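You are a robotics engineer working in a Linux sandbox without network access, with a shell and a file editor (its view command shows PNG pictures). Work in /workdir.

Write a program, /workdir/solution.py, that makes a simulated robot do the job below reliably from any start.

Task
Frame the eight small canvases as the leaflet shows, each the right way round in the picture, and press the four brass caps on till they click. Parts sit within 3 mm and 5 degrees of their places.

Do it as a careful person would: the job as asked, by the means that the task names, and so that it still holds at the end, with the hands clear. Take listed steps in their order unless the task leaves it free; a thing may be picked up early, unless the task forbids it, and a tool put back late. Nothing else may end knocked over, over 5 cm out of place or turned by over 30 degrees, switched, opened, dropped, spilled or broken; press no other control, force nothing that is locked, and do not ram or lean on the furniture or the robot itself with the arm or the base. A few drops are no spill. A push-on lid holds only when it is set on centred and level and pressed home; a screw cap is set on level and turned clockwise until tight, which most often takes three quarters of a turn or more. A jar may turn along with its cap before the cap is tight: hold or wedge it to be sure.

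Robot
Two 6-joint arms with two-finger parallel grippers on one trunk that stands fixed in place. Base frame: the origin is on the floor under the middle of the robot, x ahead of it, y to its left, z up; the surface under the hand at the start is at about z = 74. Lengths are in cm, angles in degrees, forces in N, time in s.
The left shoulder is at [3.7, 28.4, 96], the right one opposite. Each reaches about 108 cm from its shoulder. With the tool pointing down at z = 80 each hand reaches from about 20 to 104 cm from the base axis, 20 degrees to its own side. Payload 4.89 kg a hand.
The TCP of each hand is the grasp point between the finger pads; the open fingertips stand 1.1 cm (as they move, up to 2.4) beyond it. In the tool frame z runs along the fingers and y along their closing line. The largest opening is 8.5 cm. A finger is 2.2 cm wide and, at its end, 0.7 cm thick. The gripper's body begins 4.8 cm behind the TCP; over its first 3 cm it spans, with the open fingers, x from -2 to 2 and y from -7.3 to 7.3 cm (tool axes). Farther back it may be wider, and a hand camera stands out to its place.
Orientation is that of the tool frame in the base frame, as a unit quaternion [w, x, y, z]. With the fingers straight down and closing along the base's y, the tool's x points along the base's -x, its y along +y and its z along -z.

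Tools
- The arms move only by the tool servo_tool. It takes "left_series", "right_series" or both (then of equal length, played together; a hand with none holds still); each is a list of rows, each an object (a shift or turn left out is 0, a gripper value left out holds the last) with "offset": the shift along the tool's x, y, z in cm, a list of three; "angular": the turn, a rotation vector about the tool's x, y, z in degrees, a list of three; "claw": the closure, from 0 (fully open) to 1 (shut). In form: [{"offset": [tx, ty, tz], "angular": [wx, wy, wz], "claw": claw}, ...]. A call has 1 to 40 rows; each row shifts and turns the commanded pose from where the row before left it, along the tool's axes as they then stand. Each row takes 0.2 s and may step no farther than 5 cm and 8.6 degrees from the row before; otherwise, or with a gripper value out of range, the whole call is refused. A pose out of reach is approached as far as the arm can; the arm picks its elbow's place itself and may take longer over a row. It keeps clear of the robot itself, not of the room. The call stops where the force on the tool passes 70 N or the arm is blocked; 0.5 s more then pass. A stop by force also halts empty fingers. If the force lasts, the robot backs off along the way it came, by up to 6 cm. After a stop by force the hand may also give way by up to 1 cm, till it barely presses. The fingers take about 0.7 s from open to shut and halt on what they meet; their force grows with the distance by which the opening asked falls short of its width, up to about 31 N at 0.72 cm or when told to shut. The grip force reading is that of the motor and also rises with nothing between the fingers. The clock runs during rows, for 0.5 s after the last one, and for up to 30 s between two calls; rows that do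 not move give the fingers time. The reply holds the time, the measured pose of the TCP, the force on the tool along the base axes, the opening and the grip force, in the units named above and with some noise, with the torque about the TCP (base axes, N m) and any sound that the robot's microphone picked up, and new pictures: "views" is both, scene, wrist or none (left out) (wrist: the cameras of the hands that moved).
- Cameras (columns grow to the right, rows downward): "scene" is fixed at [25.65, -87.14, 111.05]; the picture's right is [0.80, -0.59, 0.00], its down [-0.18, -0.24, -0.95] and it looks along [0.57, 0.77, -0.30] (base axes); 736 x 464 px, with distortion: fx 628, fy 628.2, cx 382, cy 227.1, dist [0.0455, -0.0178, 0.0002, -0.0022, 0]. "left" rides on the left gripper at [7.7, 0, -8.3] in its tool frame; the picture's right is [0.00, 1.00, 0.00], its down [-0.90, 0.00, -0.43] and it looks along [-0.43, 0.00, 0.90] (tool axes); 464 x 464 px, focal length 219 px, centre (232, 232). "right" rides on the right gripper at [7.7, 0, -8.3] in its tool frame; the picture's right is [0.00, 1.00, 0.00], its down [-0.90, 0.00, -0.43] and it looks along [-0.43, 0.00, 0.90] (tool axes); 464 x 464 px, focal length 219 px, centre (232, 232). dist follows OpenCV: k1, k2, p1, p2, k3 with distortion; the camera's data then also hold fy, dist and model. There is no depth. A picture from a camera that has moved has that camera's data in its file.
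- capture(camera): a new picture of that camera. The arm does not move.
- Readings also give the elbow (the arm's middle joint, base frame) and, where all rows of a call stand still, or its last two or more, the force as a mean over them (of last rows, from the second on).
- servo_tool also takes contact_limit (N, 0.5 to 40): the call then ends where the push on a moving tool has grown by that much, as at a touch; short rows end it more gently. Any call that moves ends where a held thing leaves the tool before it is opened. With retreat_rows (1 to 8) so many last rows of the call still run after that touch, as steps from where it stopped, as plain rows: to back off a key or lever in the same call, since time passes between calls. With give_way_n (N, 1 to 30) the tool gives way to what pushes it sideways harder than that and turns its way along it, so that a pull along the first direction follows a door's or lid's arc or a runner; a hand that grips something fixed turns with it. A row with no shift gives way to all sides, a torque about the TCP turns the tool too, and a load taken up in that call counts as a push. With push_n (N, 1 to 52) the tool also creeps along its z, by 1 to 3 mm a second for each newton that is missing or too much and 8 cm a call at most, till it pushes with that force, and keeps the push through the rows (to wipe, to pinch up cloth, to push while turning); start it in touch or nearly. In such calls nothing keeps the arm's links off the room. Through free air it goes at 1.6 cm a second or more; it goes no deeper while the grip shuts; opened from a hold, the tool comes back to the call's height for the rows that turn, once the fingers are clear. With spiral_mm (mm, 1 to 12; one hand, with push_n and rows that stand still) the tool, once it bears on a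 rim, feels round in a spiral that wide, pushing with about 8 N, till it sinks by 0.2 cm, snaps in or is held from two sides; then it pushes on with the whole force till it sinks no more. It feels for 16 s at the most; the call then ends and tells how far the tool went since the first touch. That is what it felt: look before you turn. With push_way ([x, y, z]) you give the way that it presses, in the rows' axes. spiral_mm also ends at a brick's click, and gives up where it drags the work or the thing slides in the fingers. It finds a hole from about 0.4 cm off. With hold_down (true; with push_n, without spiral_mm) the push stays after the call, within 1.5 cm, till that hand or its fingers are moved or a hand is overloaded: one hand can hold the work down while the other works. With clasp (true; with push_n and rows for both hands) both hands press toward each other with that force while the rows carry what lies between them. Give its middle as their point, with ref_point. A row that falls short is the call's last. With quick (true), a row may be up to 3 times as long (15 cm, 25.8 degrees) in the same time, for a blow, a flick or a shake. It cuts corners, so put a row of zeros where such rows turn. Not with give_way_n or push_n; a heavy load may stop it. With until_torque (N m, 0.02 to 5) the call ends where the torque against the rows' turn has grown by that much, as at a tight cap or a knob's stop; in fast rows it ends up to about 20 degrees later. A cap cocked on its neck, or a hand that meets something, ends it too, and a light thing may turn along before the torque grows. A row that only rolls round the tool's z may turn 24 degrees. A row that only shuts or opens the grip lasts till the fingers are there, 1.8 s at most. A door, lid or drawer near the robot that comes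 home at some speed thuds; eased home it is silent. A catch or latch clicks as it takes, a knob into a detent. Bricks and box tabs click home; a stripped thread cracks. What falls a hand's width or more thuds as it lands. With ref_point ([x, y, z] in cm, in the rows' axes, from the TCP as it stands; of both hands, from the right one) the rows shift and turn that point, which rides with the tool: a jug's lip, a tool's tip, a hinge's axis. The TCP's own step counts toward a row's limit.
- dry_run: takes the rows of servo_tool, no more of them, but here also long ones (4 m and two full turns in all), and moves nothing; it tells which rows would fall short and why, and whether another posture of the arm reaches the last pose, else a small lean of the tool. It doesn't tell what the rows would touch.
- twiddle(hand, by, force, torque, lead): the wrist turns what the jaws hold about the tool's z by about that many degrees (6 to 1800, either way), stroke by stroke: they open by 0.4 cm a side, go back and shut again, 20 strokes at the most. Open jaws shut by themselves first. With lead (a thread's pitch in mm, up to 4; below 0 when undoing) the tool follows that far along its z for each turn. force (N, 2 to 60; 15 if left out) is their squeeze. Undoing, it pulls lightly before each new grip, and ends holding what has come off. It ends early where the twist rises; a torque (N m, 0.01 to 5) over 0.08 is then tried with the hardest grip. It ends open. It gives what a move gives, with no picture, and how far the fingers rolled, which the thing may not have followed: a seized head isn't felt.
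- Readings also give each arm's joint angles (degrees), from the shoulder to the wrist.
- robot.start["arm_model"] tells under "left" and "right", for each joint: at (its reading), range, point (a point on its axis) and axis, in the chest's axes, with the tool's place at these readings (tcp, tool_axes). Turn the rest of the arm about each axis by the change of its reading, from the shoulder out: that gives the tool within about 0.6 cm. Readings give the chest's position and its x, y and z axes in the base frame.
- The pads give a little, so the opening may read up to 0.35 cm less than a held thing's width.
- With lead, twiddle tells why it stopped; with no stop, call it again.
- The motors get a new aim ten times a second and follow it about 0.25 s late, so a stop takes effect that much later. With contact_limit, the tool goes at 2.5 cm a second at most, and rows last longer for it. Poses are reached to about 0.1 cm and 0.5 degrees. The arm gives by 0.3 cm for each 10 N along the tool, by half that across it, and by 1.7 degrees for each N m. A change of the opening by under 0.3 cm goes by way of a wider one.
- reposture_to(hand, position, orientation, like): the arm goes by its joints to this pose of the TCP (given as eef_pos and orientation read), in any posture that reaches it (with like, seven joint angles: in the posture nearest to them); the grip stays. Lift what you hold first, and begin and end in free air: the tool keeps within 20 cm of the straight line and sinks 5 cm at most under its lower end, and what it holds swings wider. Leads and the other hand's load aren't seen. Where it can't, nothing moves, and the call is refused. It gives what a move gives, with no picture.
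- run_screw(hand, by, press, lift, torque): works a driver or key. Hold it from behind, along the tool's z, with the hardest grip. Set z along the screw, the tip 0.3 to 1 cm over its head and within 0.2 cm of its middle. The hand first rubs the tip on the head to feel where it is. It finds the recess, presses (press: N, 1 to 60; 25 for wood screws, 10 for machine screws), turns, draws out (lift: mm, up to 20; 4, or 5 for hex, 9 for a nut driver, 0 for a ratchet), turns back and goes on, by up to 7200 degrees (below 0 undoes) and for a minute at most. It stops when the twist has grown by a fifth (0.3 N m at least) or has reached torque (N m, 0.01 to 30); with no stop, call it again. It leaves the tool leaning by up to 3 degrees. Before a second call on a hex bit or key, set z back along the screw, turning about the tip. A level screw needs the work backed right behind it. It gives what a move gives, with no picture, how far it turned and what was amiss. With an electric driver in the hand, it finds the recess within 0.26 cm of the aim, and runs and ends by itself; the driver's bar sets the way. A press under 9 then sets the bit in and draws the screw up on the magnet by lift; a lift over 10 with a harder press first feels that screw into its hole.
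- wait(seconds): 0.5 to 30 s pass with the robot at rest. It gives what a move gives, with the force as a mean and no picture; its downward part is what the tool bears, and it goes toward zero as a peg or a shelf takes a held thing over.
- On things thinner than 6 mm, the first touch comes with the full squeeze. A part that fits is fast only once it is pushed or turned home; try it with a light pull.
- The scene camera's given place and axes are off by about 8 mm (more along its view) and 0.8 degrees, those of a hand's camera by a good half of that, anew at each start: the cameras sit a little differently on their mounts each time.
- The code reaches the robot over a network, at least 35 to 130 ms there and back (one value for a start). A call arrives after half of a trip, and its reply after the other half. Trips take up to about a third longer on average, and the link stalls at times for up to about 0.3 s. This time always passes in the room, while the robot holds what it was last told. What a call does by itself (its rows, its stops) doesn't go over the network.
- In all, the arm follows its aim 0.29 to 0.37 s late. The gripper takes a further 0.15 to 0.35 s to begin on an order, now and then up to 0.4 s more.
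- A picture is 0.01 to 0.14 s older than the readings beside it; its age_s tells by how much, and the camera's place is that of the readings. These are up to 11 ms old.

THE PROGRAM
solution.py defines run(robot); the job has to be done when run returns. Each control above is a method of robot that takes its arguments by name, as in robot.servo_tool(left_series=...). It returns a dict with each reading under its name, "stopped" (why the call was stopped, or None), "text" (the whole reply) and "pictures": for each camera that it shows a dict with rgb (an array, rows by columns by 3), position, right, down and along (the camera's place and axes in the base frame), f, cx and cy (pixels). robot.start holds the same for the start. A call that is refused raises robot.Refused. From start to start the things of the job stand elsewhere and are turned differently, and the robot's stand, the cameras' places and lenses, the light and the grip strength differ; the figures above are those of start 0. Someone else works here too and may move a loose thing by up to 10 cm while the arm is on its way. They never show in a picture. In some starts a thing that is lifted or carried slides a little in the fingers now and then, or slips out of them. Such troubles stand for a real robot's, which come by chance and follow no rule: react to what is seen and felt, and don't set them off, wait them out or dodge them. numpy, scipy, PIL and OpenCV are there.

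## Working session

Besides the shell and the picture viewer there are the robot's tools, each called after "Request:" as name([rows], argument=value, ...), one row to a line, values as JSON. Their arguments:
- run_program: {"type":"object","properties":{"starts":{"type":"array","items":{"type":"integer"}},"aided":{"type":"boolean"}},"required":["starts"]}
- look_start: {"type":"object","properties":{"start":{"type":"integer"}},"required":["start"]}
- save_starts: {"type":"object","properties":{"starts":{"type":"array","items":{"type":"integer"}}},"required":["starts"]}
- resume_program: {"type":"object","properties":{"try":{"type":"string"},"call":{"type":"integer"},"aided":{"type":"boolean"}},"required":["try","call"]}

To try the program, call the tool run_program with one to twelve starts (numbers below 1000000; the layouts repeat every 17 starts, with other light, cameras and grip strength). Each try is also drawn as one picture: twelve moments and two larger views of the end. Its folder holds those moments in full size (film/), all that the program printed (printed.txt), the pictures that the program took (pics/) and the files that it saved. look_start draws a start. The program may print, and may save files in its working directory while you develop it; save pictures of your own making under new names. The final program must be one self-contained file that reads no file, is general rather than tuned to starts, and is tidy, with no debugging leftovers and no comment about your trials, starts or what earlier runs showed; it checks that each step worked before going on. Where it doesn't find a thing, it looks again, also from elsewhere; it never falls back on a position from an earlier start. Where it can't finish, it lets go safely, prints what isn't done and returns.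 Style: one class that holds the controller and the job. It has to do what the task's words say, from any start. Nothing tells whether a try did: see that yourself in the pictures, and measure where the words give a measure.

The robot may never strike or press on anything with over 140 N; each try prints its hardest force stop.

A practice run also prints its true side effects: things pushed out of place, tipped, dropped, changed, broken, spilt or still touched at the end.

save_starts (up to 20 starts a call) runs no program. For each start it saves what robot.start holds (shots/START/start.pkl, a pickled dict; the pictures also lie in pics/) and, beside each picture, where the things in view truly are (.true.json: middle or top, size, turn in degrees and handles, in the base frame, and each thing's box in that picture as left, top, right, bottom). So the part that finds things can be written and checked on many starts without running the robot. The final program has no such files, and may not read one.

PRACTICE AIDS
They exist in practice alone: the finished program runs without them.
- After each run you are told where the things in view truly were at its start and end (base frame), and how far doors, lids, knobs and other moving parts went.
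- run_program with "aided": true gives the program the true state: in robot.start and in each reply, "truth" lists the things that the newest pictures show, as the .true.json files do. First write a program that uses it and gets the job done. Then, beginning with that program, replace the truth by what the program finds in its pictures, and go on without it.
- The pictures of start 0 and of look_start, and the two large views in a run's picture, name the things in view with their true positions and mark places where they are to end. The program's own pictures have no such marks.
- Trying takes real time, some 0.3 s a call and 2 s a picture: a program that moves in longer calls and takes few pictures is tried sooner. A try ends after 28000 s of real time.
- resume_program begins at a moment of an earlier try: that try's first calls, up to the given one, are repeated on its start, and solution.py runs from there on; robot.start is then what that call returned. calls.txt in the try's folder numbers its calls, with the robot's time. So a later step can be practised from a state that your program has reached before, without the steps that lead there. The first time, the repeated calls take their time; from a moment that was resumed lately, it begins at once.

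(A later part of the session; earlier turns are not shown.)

```bash
cd /workdir/dev; cat a_head.py b_geo.py
```

```text
"""Frame eight mini canvases on their backing board and press the corner caps on.

Lengths are in cm, angles in degrees. A pose is a 4 x 4 matrix in the base frame. A thing's
own frame has its origin under its middle, z up and, for the board and rails, x lengthwise.
"""
from itertools import product
from types import SimpleNamespace

import cv2
import numpy as np
from scipy.spatial import ConvexHull, cKDTree
from scipy.spatial.transform import Rotation

TABLE = 74.0
ROOM = ((50, 122), (-80, 84))
SURVEYS = ((70, 6), (78, 14), (62, -4))
SIDES = {'left': 1, 'right': -1}
OPEN = 8.55
CAMERA = (7.7, 0.0, -8.3)
CAMERA_AXES = np.array([[0, -0.9023, -0.4311], [1, 0, 0], [0, -0.4311, 0.9023]])

# The kit.
BOARD = (30.8, 23.0, 1.06)
BLOCK = (3.3, 5.8, 0.95)
CANVAS = (5.06, 7.56, 1.53)
RAILS = {'long rail': (30.86, 1.96, 2.33), 'short rail': (23.06, 1.96, 2.33)}
CAP = (1.7, 1.7, 1.6)
SLOTS = [(x, y) for y in (4.45, -4.45) for x in (-9.6, -3.2, 3.2, 9.6)]
PINS = [(x, y) for x in (-14.45, 14.45) for y in (-10.55, 10.55)]
PIN_TOP = 4.4

# The picture in reading order, the order in which the leaflet lays it, and a sketch of it.
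COLOURS = ['blue', 'yellow', 'orange', 'purple', 'teal', 'green', 'brown', 'red']
LAYING = ['purple', 'orange', 'yellow', 'blue', 'red', 'brown', 'green', 'teal']
SKETCH = """
bbbbbbbbbb yyyyyyyyyy yyoooooooo pppppppppp
bbb.bbb.bb yyyyyyyyyy yooooooooo ppppp..ppp
bb.......b yyyyyyyyyy oooooooooo ppppp..ppp
b......... .yyyyyyyyy oooooooooo ppppp...pp
bbbbb..... .yyyyyyyyy oooooooooo oppppp..pp
bbbbbbbbbb yyyyyyyyyo oooooooooo oppppppppp
bbbbbbbbbb yyyyyyyyyo oooooooooo pppppppppp
bbbbbbbbbb yyyyyyyyyy oooooooooo pppppppppp
bbbbbbbbbb yyyyyyyyyy oooooooooo oppppppppp
bbbbbbbbbb yy.....yyy oooooooooo pppppppppp
bbbbbbbbbb yy.....yyy oooo#ooooo pppppppppp
bbbbbbbbby yy.....yyy yooooooooo pp#pp#####
bb####bbby yyy....o## oooooooooo p#########
########by ooy####### ###o##oo## ##########
########## ########## ########## ##########
tttttttttt tggggggggg nnnn#nnnnn rrrrrrrrrr
ttttt-tttt tggggggggg nnnn#nnnnn rrrrrrrrrr
ttttt-tttt tggggggggg nnnn##nnnn rrrrrrrrrr
tttt..tttt tggggggggg nnnn#nnnnn rrrrrrrrrr
ttt...tttt gggggggggg nnnn#nnnnn rrrrrrrrrr
tttttttttt gggggggggg nnnn#nnnnn rrrrr-rrr-
tttttttttt gggggggggg nnnnn#nnnn rrr-------
tttttttttt gggggggggg nnnn##nn-- ----------
tttttttttt gggggggggg nnnn#nn--- -rrrrrrrrr
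tttttttttt gggggggggg nnnnn----- rrrrrrrrrr
tttttttttg gggggggggg nnn-n--nnn rrrrrrrrrr
tttttttttg ggggggg--g -------nnn rrrrrrrrrr
tttttttttg gg-------- ---nnnnnnn rrrrrrrrrr
ttttttttgg g---g---g- nnnnnnnnnn rrrrrrrrrr
ttttttttg- ----gggggg nnnnnnnnnn rrrrrrrrrr
"""
LETTERS = dict(zip('byoptgnr.-#', COLOURS + ['white', 'cream', 'slate']))

# How things look in a picture that is scaled to make the table white.
PAINTS = {
    'table': (0.9, 0.9, 0.9), 'board': (0.28, 0.28, 0.28),
    'block': (0.9, 0.75, 0.54), 'rail': (0.76, 0.57, 0.37), 'brass': (0.55, 0.42, 0.15),
    'steel': (0.5, 0.5, 0.5), 'blue': (0.26, 0.41, 0.82), 'yellow': (1.05, 0.92, 0.3),
    'orange': (1.02, 0.52, 0.2), 'purple': (0.51, 0.34, 0.7), 'teal': (0.22, 0.65, 0.7),
    'green': (0.35, 0.65, 0.39), 'brown': (0.57, 0.41, 0.31), 'red': (0.9, 0.27, 0.26),
    'white': (1.08, 1.08, 1.08), 'cream': (1.05, 0.98, 0.78), 'slate': (0.26, 0.29, 0.33),
}
HOLES = {'rail': (0.3, 0.3, 0.3), 'cap': (0.15, 0.1, 0.03)}

# Edges are told by their change of hue more than of brightness, which shadows upset.
SHADE_IGNORED = {'board': [0.9], 'rail': [0.9], 'canvas': [0.0, 0.9], 'cap': [0.0, 0.9]}
CLEAR_EDGE = {'board': 0.05, 'rail': 0.05, 'canvas': 0.05, 'cap': 0.14}

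# How far a fit may move a pose: along and about the thing's x, y and z.
STEADY = np.array([0.03, 0.03, 0, 0, 0, 0.12])
SEATED = np.array([0.2, 0.2, 0, 0, 0, 1])
LYING = np.array([2, 2, 0, 0, 0, 15])
FALLEN = {'board': LYING, 'canvas': np.array([2, 2, 1, 12, 12, 15]),
          'rail': np.array([2, 2, 1, 8, 6, 15]), 'cap': np.array([2, 2, 1, 0, 0, 25])}
GRIPPED = {'rail': np.array([0.03, 0.1, 0.3, 0, 0, 0.6]), 'cap': np.array([0.02, 0.02, 0.3, 0, 0, 0])}
SLID = {'rail': np.array([0.8, 0.1, 0.3, 0, 6, 0.6]), 'cap': np.array([0.1, 0.1, 0.6, 0, 0, 0])}

# How far a fitted part can be from the middle of its place.
PLAY = np.array([0.12, 0.12, 0, 0, 0, 0.4])

# Heights above the table at which a fallen part may lie, and the ways in which a fit is started
# from a rough pose: (roll onto another side, further twist, x, y, yaw).
LEVELS = (0.0, 1.0, 2.0, 3.0)
TRIALS = {
    'board': list(product([0], [0], (0, 1.2, -1.2), (0, 1.2, -1.2), (0, 2.5, -2.5))),
    'canvas': [(0, 0, 0, 0, 0)],
    'rail': [(roll, twist, x, 0, yaw) for twist in (0, 30, -30)
             for roll, yaw in ((0, 0), (180, 0), (90, 0), (90, 180)) for x in (0, 1.5, -1.5)],
    'cap': [(0, 0, 0, 0, 0), (180, 0, 0, 0, 0)] + [(90, 0, 0, 0, yaw) for yaw in range(0, 360, 45)],
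}

# How far a part that lies on the wrong side is turned, so that it settles on the next one.
TIPPING = {'rail': 61, 'cap': 84}


# ---------------------------------------------------------------- geometry

def flat(x=0.0, y=0.0, z=0.0, yaw=0.0):
    """The level pose at a point, turned about z."""
    c, s = np.cos(np.radians(yaw)), np.sin(np.radians(yaw))
    return np.array([[c, -s, 0, x], [s, c, 0, y], [0, 0, 1, z], [0, 0, 0, 1.0]])


def framed(place, axes):
    pose = np.eye(4)
    pose[:3, :3], pose[:3, 3] = axes, place
    return pose


def stepped(step):
    """The pose made of a shift and a rotation vector, six numbers in all."""
    return framed(step[:3], Rotation.from_rotvec(np.array(step[3:], float), degrees=True).as_matrix())


def step_between(first, second):
    """The shift and rotation vector, in the first pose's axes, that lead to the second."""
    step = inverse(first) @ second
    return np.r_[step[:3, 3], Rotation.from_matrix(step[:3, :3]).as_rotvec(degrees=True)]


def inverse(pose):
    return framed(-pose[:3, 3] @ pose[:3, :3], pose[:3, :3].T)


def carried(pose, points):
    return np.asarray(points) @ pose[:3, :3].T + pose[:3, 3]


def raised(pose, by):
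    return flat(z=by) @ pose


def yaw_of(pose):
    return np.degrees(np.arctan2(pose[1, 0] - pose[0, 1], pose[0, 0] + pose[1, 1]))


def levelled(pose, z):
    return flat(*pose[:2, 3], z, yaw_of(pose))


def tilt_of(pose):
    return np.degrees(np.arccos(np.clip(pose[2, 2], -1, 1)))


def wrapped(angle):
    return (angle + 180) % 360 - 180


def unit(vectors):
    return vectors / (np.linalg.norm(vectors, axis=-1, keepdims=True) + 1e-12)


def ramp(values, zero, one):
    return np.clip((values - zero) / (one - zero), 0, 1)


def margins(polygon, points):
    """How far points lie inside a convex polygon, given by the equations of its sides."""
    return -(points[:, :2] @ polygon[:, :2].T + polygon[:, 2]).max(1)


def corners(low, high):
    return np.array(list(product(*zip(low, high))), float)


def slab(size, x=0.0, y=0.0, z=0.0):
    """The corners of a box that stands on the given point."""
    length, width, height = size
    return corners((x - length / 2, y - width / 2, z), (x + length / 2, y + width / 2, z + height))


def ring(radius, x, y, z, count=16):
    angles = np.arange(count) * 2 * np.pi / count
    return np.c_[x + radius * np.cos(angles), y + radius * np.sin(angles), np.full(count, z)]


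# ---------------------------------------------------------------- models of the parts

def ridge_points(points, spacing=0.2):
    """Rows of (point, direction, two face normals) along the edges of a convex solid."""
    hull = ConvexHull(points)
    rows = []
    for face, others in enumerate(hull.neighbors):
        for corner, other in enumerate(others):
            normals = hull.equations[[face, other], :3]
            if face < other and normals[0] @ normals[1] < 0.9999:
                a, b = points[np.delete(hull.simplices[face], corner)]
                length = np.linalg.norm(b - a)
                count = int(np.clip(length / spacing, 1, 60))
                ends = min(0.15 / length, 0.3)
                shares = ends + (1 - 2 * ends) * (np.arange(count) + 0.5) / count
                rows += [[a + share * (b - a), unit(b - a), *normals] for share in shares]
    return np.array(rows)


def skin_points(low, high):
    """Points all over a box, 0.7 apart at most."""
    lines = [np.linspace(a, b, int((b - a) / 0.7) + 2) for a, b in zip(low, high)]
    points = np.array(list(product(*lines)))
    return points[((points == low) | (points == high)).any(1)]


def new_thing(name, kind, size, solids, holes=(), screens=()):
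    """A thing made of convex solids, each given as (corner points, paint).

    Holes are (x, z, facing) of their rims in the first solid. Screens are further solids whose
    edges are not used to find the thing.
    """
    ridges = [(ridge_points(points), index) for index, (points, _) in enumerate(solids)]
    for x, z, facing in holes:
        out = ring(1.0, 0, 0, 0, 24)
        up = np.tile((0, 0, facing), (24, 1))
        ridges.append((np.stack([(x, 0, z) + 0.385 * out, np.cross(up, out), up, -up - 0.01 * out], 1), -1))
    solids = [*solids, *screens]
    return SimpleNamespace(
        name=name, kind=kind, size=np.array(size), solids=solids,
        pose=None, roll=0, sure=False, place=None, faces=[], troubles=0,
        skin=np.concatenate([skin_points(points.min(0), points.max(0)) for points, _ in solids]),
        low=np.array([points.min(0) for points, _ in solids]),
        high=np.array([points.max(0) for points, _ in solids]),
        paints=np.array([PAINTS[paint] for _, paint in solids]),
        ridges=np.concatenate([rows for rows, _ in ridges]),
        owners=np.concatenate([np.full(len(rows), index) for rows, index in ridges]))


def new_board(pose=None, fitted=()):
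    """The board with its blocks and pins and the parts that are fitted to it."""
    length, width, height = BLOCK
    solids = [(slab(BOARD), 'board')]
    for x, y in SLOTS:
        foot = slab((length, width, height - 0.3), x, y, BOARD[2])
        crown = slab((length - 0.33, width - 0.33, height), x, y, BOARD[2])
        solids.append((np.r_[foot, crown], 'block'))
    screens = [(slab((0.55, 0.55, PIN_TOP - BOARD[2]), x, y, BOARD[2]), 'steel') for x, y in PINS]
    for part in fitted:
        (solids if part.kind == 'rail' else screens).extend(
            (carried(part.place, points), paint) for points, paint in part.solids)
    board = new_thing('board', 'board', BOARD, solids, screens=screens)
    crisp = (board.owners == 0) | (board.ridges[:, 0, 2] > BOARD[2] + height - 0.31)
    board.pose, board.ridges, board.owners = pose, board.ridges[crisp], board.owners[crisp]
    board.faces = [(part.place, face) for part in fitted for _, face in part.faces]
    return board


def new_canvas(colour):
    canvas = new_thing(colour, 'canvas', CANVAS, [(slab(CANVAS), colour)])
    row, column = divmod(COLOURS.index(colour), 4)
    lines = SKETCH.split()[60 * row + column:60 * (row + 1):4]
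    canvas.sketch = np.float32([[PAINTS[LETTERS[letter]] for letter in line] for line in lines])
    return canvas


def new_rail(name):
    """A long rail has its half laps below, a short one above."""
    length, width, height = RAILS[name]
    lap = 0 if name == 'long rail' else height / 2
    solids = [(slab((length, width, height / 2), z=lap), 'rail'),
              (slab((length - 2 * width, width, height / 2), z=height / 2 - lap), 'rail')]
    holes = [(end * (length - width) / 2, lap + (1 + facing) * height / 4, facing)
             for end, facing in product((-1, 1), repeat=2)]
    return new_thing(name, 'rail', RAILS[name], solids, holes)


def new_cap():
    profile = [(0.8, 0.0), (0.84, 0.2), (0.84, 1.13), (0.67, 1.36), (0.38, 1.52), (0.1, 1.57)]
    points = np.concatenate([ring(radius, 0, 0, z, 24) for radius, z in profile])
    return new_thing('cap', 'cap', CAP, [(points, 'brass')], [(0, 0, -1)])


def turn_over(thing, roll):
    """Lays a model on its foot (0), side (90) or head (180), by a turn about x. Its frame stays level."""
    turn = stepped([0, 0, 0, roll - thing.roll, 0, 0])
    size = abs(carried(turn, thing.size))
    move = flat(z=size[2] / 2) @ turn @ flat(z=-thing.size[2] / 2)
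    thing.low, thing.high = np.sort(carried(move, [thing.low, thing.high]), 0)
    thing.skin = carried(move, thing.skin)
    thing.ridges = carried(turn, thing.ridges) + np.outer((1, 0, 0, 0), move[:3, 3])
    thing.size, thing.roll = size, roll


def twisted(thing, angle):
    """The step that turns a thing about its lengthwise middle line."""
    return flat(z=thing.size[2] / 2) @ stepped([0, 0, 0, angle, 0, 0]) @ flat(z=-thing.size[2] / 2)


def aloft(part):
    """Whether a loose part lies on something other than the table."""
    return part.pose is not None and part.pose[2, 3] > TABLE + 0.3


def tipping(part):
    """The pose, on its edge, from which a part settles a quarter turn nearer to upright."""
    turn = stepped([0, 0, 0, -TIPPING[part.kind], 0, 0])
    return raised(turn, -carried(turn, slab(part.size))[:, 2].min())


# ---------------------------------------------------------------- arm and gripper

def fingertip(gap):
    """How far the fingertips stand beyond the TCP at this opening."""
    return np.sqrt(5.75 ** 2 - (gap / 2 - 0.55) ** 2) - 3.3


def pointing(x, y, z, yaw=0.0, lean=0.0, bank=0.0):
    """A tool pose with the fingers down. At yaw 0 the camera is on the -x side. Lean swings the
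    fingertips away from the camera's side, bank swings them along the closing line."""
    return flat(x, y, z, yaw) @ stepped([0, 0, 0, 0, 180 - lean, 0]) @ stepped([0, 0, 0, bank, 0, 0])


def backed(tool, by):
    return tool @ flat(z=-by)


def camera_at(x, y, z, yaw=0.0, lean=0.0):
    """The tool pose that puts the hand's camera at a point."""
    return pointing(x, y, z, yaw, lean) @ inverse(flat(*CAMERA))


def gripper_boxes(least, most):
    """Low and high corners of boxes round one half of a gripper that opens from least to most."""
    inner, outer, tip = least / 2, most / 2, fingertip(least)
    return np.array([
        [(-1.1, inner, tip - 1.5), (1.1, outer + 0.7, tip)],
        [(-1.1, inner, tip - 4.0), (1.1, outer + 1.5, tip - 1.4)],
        [(-2.0, 0.0, -4.8), (2.0, min(outer + 4.0, 7.3), tip - 4.2)],
        [(-2.0, 0.0, -7.8), (2.0, 7.3, -4.8)],
        [(-4.5, 0.0, -26.0), (4.5, 5.0, -7.0)],
        [(4.0, 0.0, -12.0), (10.6, 2.8, -7.0)]]).transpose(1, 0, 2)


def distance_to_boxes(points, low, high):
    """The least distance from any of the points to any of the boxes; below 0 if one is inside."""
    if not len(points):
        return np.inf
    beyond = np.maximum(low[:, None] - points, points - high[:, None])
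    return (np.linalg.norm(np.maximum(beyond, 0), axis=2) + np.minimum(beyond.max(2), 0)).min()


def arm_measures(start, hand):
    """The few lengths of an arm that decide what it can reach."""
    model = start['arm_model'][hand]
    points, normal = np.array(model['point']), np.array(model['axis'][1])
    tcp = np.array(model['tcp'])
    along = unit(tcp - points[6])
    wrist = tcp + along * ((points[5] - tcp) @ along)

    def apart(a, b):
        return np.linalg.norm(np.cross(a - b, normal))

    return SimpleNamespace(
        base=points[0] + start['chest position'], side=(wrist - points[0]) @ normal,
        span=apart(points[1], points[3]) + apart(points[3], points[4]),
        link=apart(points[4], wrist), tool=np.linalg.norm(tcp - wrist))


def posture(arm, tool):
    """The reach to spare, the heading of the arm's plane and the last joint's angle."""
    along = tool[:3, 2]
    wrist = tool[:3, 3] - arm.tool * along - arm.base
    heading = np.arctan2(wrist[1], wrist[0]) - np.arcsin(np.clip(arm.side / np.hypot(*wrist[:2]), -1, 1))
    ahead = np.array([np.cos(heading), np.sin(heading), 0.0])
    link = unit(-along[2] * ahead + (0, 0, along @ ahead))
    spare = arm.span - np.hypot((wrist - arm.link * link) @ ahead, wrist[2] - arm.link * link[2])
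    return spare, np.degrees(heading), np.degrees(np.arctan2(-link @ tool[:3, 1], -link @ tool[:3, 0]))


def strain(arm, tool):
    """How awkward it is to work at a pose and a little above it; infinite if out of reach."""
    spare, _, spin = posture(arm, raised(tool, 5))
    spare = min(spare, posture(arm, backed(tool, 9))[0] + 1.5)
    if spare < 0.6 or abs(spin) > 168:
        return np.inf
    return 2 * np.exp(-spare / 1.2) + 0.5 * (spin / 150) ** 2


def drawn_in(arm, tool, by):
    """A pose moved towards the shoulder, but not close to it."""
    inward = (arm.base - tool[:3, 3]) * (1, 1, 0)
    return flat(*(np.clip(np.linalg.norm(inward) - 58, 0, by) * unit(inward))) @ tool


def path(arm, start, goal, pace=4.5):
    """Poses from start to goal. The tool turns the way round that its last joint allows."""
    (_, *first), (_, *last) = posture(arm, start), posture(arm, goal)
    turn = sum(last) - sum(first)
    turn += wrapped(yaw_of(goal @ inverse(start)) - turn)
    rest = step_between(flat(yaw=turn) @ start, goal) * (0, 0, 0, 1, 1, 1)
    shift = goal[:3, 3] - start[:3, 3]
    count = int(max(np.linalg.norm(shift) / pace, (abs(turn) + np.linalg.norm(rest)) / 8) + 0.999) or 1
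    return [framed(start[:3, 3] + share * shift,
                   (flat(yaw=share * turn) @ start @ stepped(share * rest))[:3, :3])
            for share in np.arange(1, count + 1) / count]


def new_grip(width, yaw, ahead, height, lean, bank, style, spare=1.0, cost=0.0):
    """A way to hold a part, with the fingertips at a height and so far ahead of its middle."""
    return SimpleNamespace(
        tool=backed(flat(yaw=yaw) @ pointing(ahead, 0, height, 0, lean, bank), fingertip(width)),
        width=width, opening=min(width + spare + 0.85 * bool(bank), OPEN), banked=bool(bank), style=style,
        cost=cost + (lean / 20) ** 2 + 2.5 * (width > 7) + (10 + abs(bank) / 4) * bool(bank))


def deep_grips(part):
    """Ways to lift a rail or cap off other things. Wide open and low, they suit any way it lies."""
    turn, shift, spare = {'rail': (180, 4.0, 2.4), 'cap': (30, 0.5, 1.7)}[part.kind]
    return [new_grip(min(part.size[1:]), yaw, side * shift, part.size[2] / 2 - depth, lean, 0, 'deep',
                     spare, abs(side) - 16 * depth)
            for yaw, side, depth, lean in product(range(0, 360, turn), (0, 1, -1), (0.65, 0.45, 0.25, 0.05),
                                                  (0, 12, -12, 24, -24))]


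def grips(part):
    """Ways to hold a level part. Grips of one style leave it sitting alike in the fingers.

    An upright rail is held towards one end, so that the hand's camera sees that end. For
    tipping, a rail is held by the top of its middle, a cap with the tool leaning against the turn.
    """
    slants = [(lean, 0) for lean in range(-42, 28, 6)]
    if part.kind == 'canvas':
        ways, low, tipping_ways = [(90, CANVAS[0]), (270, CANVAS[0]), (0, CANVAS[1]), (180, CANVAS[1])], 0.7, []
    elif part.kind == 'rail':
        ways, low = [(0, part.size[1]), (180, part.size[1])], part.size[2] - 1.28
        slants += [(0, bank) for bank in (-28, -22, -16, -10, 10, 16, 22, 28)]
        tipping_ways = [(width, yaw, 0, part.size[2] - 0.6, 0) for yaw, width in ways]
    else:
        ways, low = [(yaw, CAP[0]) for yaw in range(90, 450, 180 if part.roll == 90 else 15)], 0.25
        tipping_ways = [(CAP[0], 90, 0.1, 0.72, 30)]
    found = [new_grip(*way, 0, 'tipping') for way in tipping_ways if part.roll]
    for (yaw, width), (lean, bank) in product(ways, slants):
        sine, cosine = np.sin(np.radians(lean)), np.cos(np.radians(lean))
        ahead, height = 0.9 * sine, low + (1.1 if part.kind == 'cap' else 0.6) * abs(sine)
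        if part.kind == 'rail' and not part.roll:
            above = 10.7 * cosine - 7.7 * sine + height - part.size[2]
            sight = 7.7 * cosine + 10.7 * sine + above * np.tan(np.radians(18 - lean))
            ahead = min(sight - part.size[0] / 2 - 0.3, 0.0)
        if bank:
            height = 0.3 + 2.5 * abs(np.sin(np.radians(bank)))
        style = (yaw if part.kind == 'canvas' or part.roll else 0, lean, bank)
        found.append(new_grip(width, yaw, ahead, height, lean, bank, style))
    return found
```

```bash
cd /workdir/dev; cat d_ctl.py
```

```text
class Framer:
    """Drives both arms and does the job. A step that fails raises RuntimeError and is tried anew."""

    def __init__(self, robot):
        self.robot = robot
        self.reading = robot.start
        self.arms = {hand: arm_measures(robot.start, hand) for hand in SIDES}
        self.aim = {hand: self.tool(hand) for hand in SIDES}
        self.mount = {hand: np.eye(4) for hand in SIDES}
        self.white = {}
        self.working = None
        self.held = None
        self.clicked = False
        self.table = np.array([(0, 0, -99.0)])
        self.standing = np.zeros((0, 3))
        self.board = new_board()
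        self.parts = ([new_canvas(colour) for colour in LAYING]
                      + [new_rail(name) for name in RAILS for _ in range(2)]
                      + [new_cap() for _ in PINS])

    # ------------------------------------------------------------ moving

    def tool(self, hand):
        w, x, y, z = self.reading[f'{hand}_orientation']
        return framed(self.reading[f'{hand}_eef_pos'], Rotation.from_quat([x, y, z, w]).as_matrix())

    def gap(self, hand):
        return self.reading[f'{hand}_finger_gap']

    def servo(self, hand, poses, gap=None, still=0, **options):
        """Runs the tool through the poses and tells why it was stopped, if it was."""
        steps = [step_between(a, b) for a, b in zip([self.aim[hand]] + poses, poses)]
        rows = [{'offset': step[:3].tolist(), 'angular': step[3:].tolist()} for step in steps]
        rows += [{} for _ in range(still)]
        if gap is not None:
            rows[0]['claw'] = float(np.clip(1 - gap / OPEN, 0, 1))
        short = False
        for first in range(0, len(rows), 40):
            wanted = {key: value for key, value in options.items()
                      if key != 'views' or first + 40 >= len(rows)}
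            self.reading = self.robot.servo_tool(**{f'{hand}_series': rows[first:first + 40]}, **wanted)
            self.clicked |= any(sound in self.reading['text'] for sound in ('snap', 'click'))
            if poses and not self.reading['stopped']:
                error = abs(step_between(poses[:first + 40][-1], self.tool(hand)))
                short = error[:3].max() > 3 or error[3:].max() > 6
            if short or self.reading['stopped']:
                break
        self.follow(hand, poses[-1] if poses else self.aim[hand], np.abs(steps + [np.zeros(6)]).sum(0))
        if self.held:
            self.held.part.pose = self.tool(hand) @ self.held.seat
            if self.gap(hand) < self.held.width - 0.45 or 'left the tool' in (self.reading['stopped'] or ''):
                self.held.part.pose, self.held.part.sure = levelled(self.held.part.pose, TABLE), False
                self.held = None
                raise RuntimeError('it slipped out of the fingers')
        if short:
            raise RuntimeError('the arm fell short')
        return self.reading['stopped']

    def follow(self, hand, goal, travelled):
        """Keeps track of the commanded pose, from which the next rows count.

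        Short moves end with a fresh small error, so their readings correct the belief in part.
        """
        error = step_between(goal, self.tool(hand))
        if self.reading['stopped']:
            self.aim[hand] = self.tool(hand)
        elif np.linalg.norm(self.reading[f'{hand}_wrist_force']) > 3:
            self.aim[hand] = goal
        elif abs(error[:3]).max() > 0.6 or abs(error[3:]).max() > 1.5:
            self.aim[hand] = self.tool(hand)
        else:
            shares = [0.0 if amount < least else 0.35 if amount < 4 else 1.0
                      for amount, least in ((travelled[:3].sum(), 0.1), (travelled[3:].sum(), 0.5))]
            self.aim[hand] = goal @ stepped(error * np.repeat(shares, 3))

    def go(self, hand, goal, pace=4.5, **options):
        return self.servo(hand, path(self.arms[hand], self.aim[hand], goal, pace), **options)

    def grip(self, hand, gap):
        self.servo(hand, [], gap, still=1)

    def travel(self, hand, goal, gap=None, look=False):
        """Goes to a pose through free air, nearer to the robot where the straight way won't do."""
        self.use(hand)
        arm, start = self.arms[hand], self.aim[hand]
        cloud = self.cloud(self.held and self.held.part)
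        routes = []
        for pull in (0, 4, 8, 14, 22, 32, 44):
            inner = [drawn_in(arm, pose, pull) for pose in (start, goal)]
            stops = [start, *(inner if pull else []), goal]
            poses = [pose for a, b in zip(stops, stops[1:]) for pose in path(arm, a, b)]
            trouble = sum(max(0.3 - posture(arm, pose)[0], 0)
                          + max(1.0 - self.room_for(pose, self.gap(hand), self.gap(hand), cloud), 0)
                          for pose in poses[:-1])
            routes.append((trouble + pull / 100, poses))
            if not trouble:
                break
        poses = min(routes, key=lambda route: route[0])[1]
        return self.arrive(hand, poses, gap, look)

    def arrive(self, hand, poses, gap=None, look=False):
        """Runs through poses that should be free; with look, returns the picture from the last."""
        options = {'still': 2, 'views': 'wrist'} if look else {}
        if self.servo(hand, poses, gap, **options):
            raise RuntimeError('the arm was stopped on its way')
        return self.view(hand, self.reading['pictures'][hand]) if look else None

    def move(self, hand, goal, gap=None, look=False, pace=3.0):
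        return self.arrive(hand, path(self.arms[hand], self.aim[hand], goal, pace), gap, look)

    def use(self, hand):
        """Makes way for this hand by parking the other."""
        if self.working not in (None, hand):
            self.park(self.working)
        self.working = hand

    def rise(self, hand):
        """Draws a low hand back along its fingers, clear of all that lies on the table."""
        arm, lack = self.arms[hand], TABLE + 12 - self.aim[hand][2, 3]
        if lack > 0:
            tool = backed(self.aim[hand], (lack + 1) / -self.aim[hand][2, 2])
            self.move(hand, drawn_in(arm, tool, 1.5 * max(1 - posture(arm, tool)[0], 0)))

    def park(self, hand):
        self.working = hand
        self.rise(hand)
        self.travel(hand, pointing(56, 52 * SIDES[hand], TABLE + 26), None if self.held else OPEN)
        self.working = None

    # ------------------------------------------------------------ free space

    def others(self, *things):
        """The board and the loose parts besides these things, as far as their poses are known."""
        return [other for other in [self.board] + self.parts
                if other.pose is not None and other.place is None and not any(other is thing for thing in things)]

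    def cloud(self, *without):
        """Points on all that stands on the table. The leaflets get a wide berth."""
        berth = corners((-2, -2.5, -2), (2, 2.5, 2))
        return np.concatenate([carried(other.pose, other.skin) for other in self.others(*without)]
                              + [(self.standing[:, None] + berth).reshape(-1, 3)])

    def room_for(self, tool, least, most, cloud):
        """The least distance between the gripper at a pose and the cloud."""
        near = cloud[(abs(cloud - backed(tool, 5)[:3, 3]) < (15, 15, 9.5)).all(1)]
        points = carried(inverse(tool), near)
        points[:, 1] = abs(points[:, 1])
        return distance_to_boxes(points, *gripper_boxes(least, most))

    def table_margin(self, points):
        return margins(self.table, points).min()

    def footing(self, thing, pose, cloud):
        """A thing's distance, lying at a pose, from the cloud and from the table's edge."""
        low, high = thing.size * (-0.5, -0.5, -99), thing.size * (0.5, 0.5, 99)
        return (distance_to_boxes(carried(inverse(pose), cloud), low[None], high[None]),
                self.table_margin(carried(pose, slab(thing.size))))

    # ------------------------------------------------------------ seeing

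    def view(self, hand, picture):
        """A picture, scaled to a white table, with the pose of the camera that took it."""
        rgb = np.float32(picture['rgb'])
        if hand not in self.white:
            colours = rgb[:250].reshape(-1, 3)
            level = colours.min(1)
            self.white[hand] = np.median(colours[level > 0.75 * np.percentile(level, 95)], 0)
        axes = np.array([picture['right'], picture['down'], picture['along']]).T
        axes = Rotation.from_matrix(axes).as_matrix()
        tool = framed(self.tool(hand)[:3, 3], axes @ np.linalg.inv(CAMERA_AXES))
        view = SimpleNamespace(
            hand=hand, image=rgb / self.white[hand], gap=self.gap(hand), tool=tool, table=self.table,
            given=framed(carried(tool, CAMERA), axes), focal=picture['f'],
            centre=np.array([picture['cx'], picture['cy']]) - 0.5)
        view.pose = view.given @ self.mount[hand]
        view.clear = clear_of_hand(view)
        return view

    def look_from(self, hand, tool):
        return self.travel(hand, tool, None if self.held else OPEN, True)

    def survey(self, hand, x, lean):
        """A row of pictures over one hand's half of the table, from the outside in."""
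        return [self.look_from(hand, camera_at(x, SIDES[hand] * y, TABLE + 34, 0, lean))
                for y in (56, 43, 30, 17, 5)]

    def calibrate(self, hand):
        """Finds how the camera really sits on the hand, from pictures of the board from all round."""
        x, y = self.board.pose[:2, 3]
        side, around = SIDES[hand], []
        for yaw, lean, height in ((0, 0, 26), (-65, 10, 21), (-25, -18, 19), (55, -5, 17),
                                  (110, -25, 21), (145, -25, 16)):
            for back in range(2, 20, 3):
                tool = flat(x - back, y + side * back / 2) @ camera_at(0, 0, TABLE + height, side * yaw, lean)
                if posture(self.arms[hand], tool)[0] > 1:
                    around.append(self.look_from(hand, tool))
                    break
        start, mount = self.board.pose, self.mount[hand]
        slack = np.r_[LYING, 1, 1, 1, 1.5, 1.5, 1.5]
        for reach in (14, 12, 10, 8, 6, 4, 3, 2, 2, 2):
            terms = [edge_terms(view, self.board, [], reach) for view in around]
            drift = np.r_[step_between(start, self.board.pose), step_between(np.eye(4), mount)]
            step, _ = robust_step(*(np.concatenate(values) for values in zip(*terms)), reach, drift, slack)
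            self.board.pose, mount = self.board.pose @ stepped(step[:6]), mount @ stepped(step[6:])
            for view in around:
                view.pose = view.given @ mount
        if fit_model(self.board, self.board.pose, around, [], STEADY, [2]).support < 0.85:
            return False
        self.mount[hand] = mount
        return True

    def check(self, thing, start, views, slack=LYING):
        """The fit of a thing near a starting pose, or None if the pictures don't show it there.

        A canvas that has been seen from close by is known by its brushwork, and so is a board
        that carries such canvases.
        """
        def distance(view):
            return np.linalg.norm(view.pose[:3, 3] - start[:3, 3])

        views = sorted(views, key=distance)[:4]
        if thing.kind == 'canvas' and thing.faces:
            fit = fit_model(thing, start, views, [], slack, (12, 10, 6, 3, 2), brush_terms)
            return fit if fit.seen > 20 and fit.support > 0.4 else None
        reach = np.clip(0.8 * views[0].focal / distance(views[0]), 3, 14)
        fit = fit_model(thing, start, views, self.others(thing), slack, np.geomspace(reach, 2, 5).round())
        if fit.seen < 12 or fit.spread[:2].max() > 0.12 or fit.support < 0.6:
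            return None
        if thing.kind != 'canvas':
            painted = fit_model(thing, fit.pose, views, [], SEATED, (4, 2), brush_terms)
            return None if painted.seen > 20 and painted.support < 0.25 else fit
        best = max(views, key=lambda view: face_seen(view, fit.pose)[1].mean().round(1))
        right, reversed_ = (resemblance(thing, fit.pose @ flat(yaw=turn), best) for turn in (0, 180))
        return fit if right > max(0.45, reversed_ + 0.15) else None

    def vacant(self, thing, pose):
        """Whether a thing would be over the table at this pose, and not inside another thing."""
        if thing.kind == 'rail':
            points = carried(pose, np.linspace((-0.35, 0, 0.5), (0.35, 0, 0.5), 9) * thing.size)
        else:
            points = carried(pose, [thing.size * (0, 0, 1)])
        return margins(self.table, points).mean() > -3 and all(
            distance_to_boxes(carried(inverse(other.pose), points), other.low, other.high) > 0.3
            for other in self.others(thing))

    def guesses(self, thing, views, window, levels):
        """The vacant poses, best first, at which the pictures look most like the thing."""
        scored = [entry for level in levels for entry in sightings(thing, views, window, TABLE + level)]
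        poses = [pose for _, pose in sorted(scored, key=lambda entry: -entry[0]) if self.vacant(thing, pose)]
        if thing is self.board and thing.pose is not None:
            poses = [pose @ flat(yaw=0 if pose[:3, 0] @ thing.pose[:3, 0] > 0 else 180) for pose in poses]
        return poses[:12]

    def find(self, thing, views, starts, fallen=False):
        """Fits a thing from several starting poses; sets its pose to the best fit, if there is one.

        A thing that may have fallen is also tried tilted, off the table top and on its other sides.
        A rail's twist is left out of its pose, since closing fingers undo it.
        """
        trials = [trial for trial in TRIALS[thing.kind] if fallen or not any(trial[:2])]
        best, best_roll = None, thing.roll
        for start, (roll, twist, x, y, yaw) in product(starts, trials):
            if best and best.support > 0.85 and (twist or (roll, twist, x, y, yaw) == trials[0]):
                break
            turn_over(thing, roll)
            pose = start @ flat(x, y, 0, yaw) @ twisted(thing, twist)
            fit = self.check(thing, pose, views, FALLEN[thing.kind] if fallen else LYING)
            if fit and fallen and abs(carried(fit.pose, slab(thing.size * (1, 1, 0)))[:, 2] - TABLE).max() < 0.6:
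                fit = self.check(thing, levelled(fit.pose, TABLE), views)
            if fit and self.vacant(thing, fit.pose) and (not best or fit.support > best.support):
                best, best_roll = fit, roll
        turn_over(thing, best_roll)
        if best:
            twist = np.degrees(np.arctan2(*best.pose[2, 1:3])) if thing.kind == 'rail' else 0
            thing.pose, thing.sure = best.pose @ twisted(thing, -twist), True
        return bool(best)

    def look_round(self, thing, guess, levels):
        """Looks for a thing from three sides, at and around a pose."""
        x, y = guess[:2, 3]
        hand = self.working
        if not self.held and (not hand or y * SIDES[hand] < -15):
            hand = 'left' if y > 0 else 'right'
        height = 27 if thing.kind in ('board', 'rail') else 21
        views = [self.overlook(hand, x + ahead, y + side, height) for ahead, side in ((0, -10), (6, 0), (0, 10))]
        if thing is not self.board:
            self.track_board(views[1])
        starts = self.guesses(thing, views, ((x - 16, x + 16), (y - 16, y + 16)), levels)
        return self.find(thing, views, starts + [guess], fallen=True)

    def search(self, thing):
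        """Looks for a thing round where it last was, then wherever on the table something is like it."""
        levels = LEVELS[:1] if thing is self.board else LEVELS
        if self.working:
            self.rise(self.working)
        if thing.pose is not None and self.look_round(thing, thing.pose, levels):
            return
        visited = []
        for x, lean in SURVEYS:
            views = [view for hand in ([self.working] if self.held else SIDES) for view in self.survey(hand, x, lean)]
            for guess in self.guesses(thing, views, ROOM, levels)[:6]:
                if all(np.linalg.norm((guess - other)[:2, 3]) > 6 for other in visited):
                    visited.append(guess)
                    if self.look_round(thing, guess, levels):
                        return
        raise RuntimeError('it is nowhere to be seen')

    def overlook(self, hand, x, y, height):
        """A picture of a spot from as nearly above it as the arm can."""
        for back in range(5, 60, 3):
            way = unit(np.array([x, y]) - self.arms[hand].base[:2])
            lean = np.clip(np.degrees(np.arctan2(back, height)) - 15, 0, 30)
            tool = camera_at(*((x, y) - back * way), TABLE + height, np.degrees(np.arctan2(*way[::-1])), lean)
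            if posture(self.arms[hand], tool)[0] > 1 and self.room_for(tool, OPEN, OPEN, self.cloud()) > 3:
                break
        return self.look_from(hand, tool)

    def track_board(self, view):
        """Brings the board's pose up to date; False if it isn't where it was.

        Its edges tell the pose best, but the canvases on it are harder to mistake.
        """
        board = self.board
        others = [other for other in self.others(board) if np.linalg.norm((other.pose - view.tool)[:2, 3]) < 32]

        def by_edges(start):
            return fit_model(board, start, [view], others, 2 * STEADY, (5, 4, 3, 2, 2))

        fit = by_edges(board.pose)
        painted = fit_model(board, board.pose, [view], others, 8 * STEADY, (12, 6, 3, 2), brush_terms)
        if painted.seen > 20:
            if painted.support < 0.25:
                return False
            if fit.support < 0.7 or np.linalg.norm((painted.pose - fit.pose)[:2, 3]) > 0.35:
                fit = by_edges(painted.pose)
        elif fit.seen < 10:
            return True
        elif fit.support < 0.7:
            fit = fit_model(board, board.pose, [view], others, 8 * STEADY, (14, 10, 6, 4, 2, 2))
            if fit.support < 0.5 or fit.spread[:2].max() > 0.04:
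                return False
        board.pose = fit.pose
        return True

    def take_stock(self):
        """Surveys the table, calibrates both cameras and finds all the parts."""
        for hand in SIDES:
            self.park(hand)
        taken = []
        for x, lean in SURVEYS[:1] + SURVEYS:
            views = [view for hand in SIDES for view in self.survey(hand, x, lean)]
            taken += views
            self.board.pose = next(iter(self.guesses(self.board, views, ROOM, LEVELS[:1])), None)
            if self.board.pose is not None and self.calibrate('right') and self.calibrate('left'):
                break
        else:
            raise RuntimeError('the board was not found')
        self.board.pose = self.board.pose @ flat(yaw=0 if self.board.pose[0, 1] > 0 else 180)
        for view in taken:
            view.pose = view.given @ self.mount[view.hand]
        self.table = table_outline(taken)
        points = standing_points(views)
        self.standing = points[(abs(carried(inverse(self.board.pose), points)) > (17, 13, 99)).any(1)]
        for view in views:
            view.table = self.table
        for part in self.parts:
            self.find(part, views, self.guesses(part, views, ROOM, LEVELS[:1]))
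```

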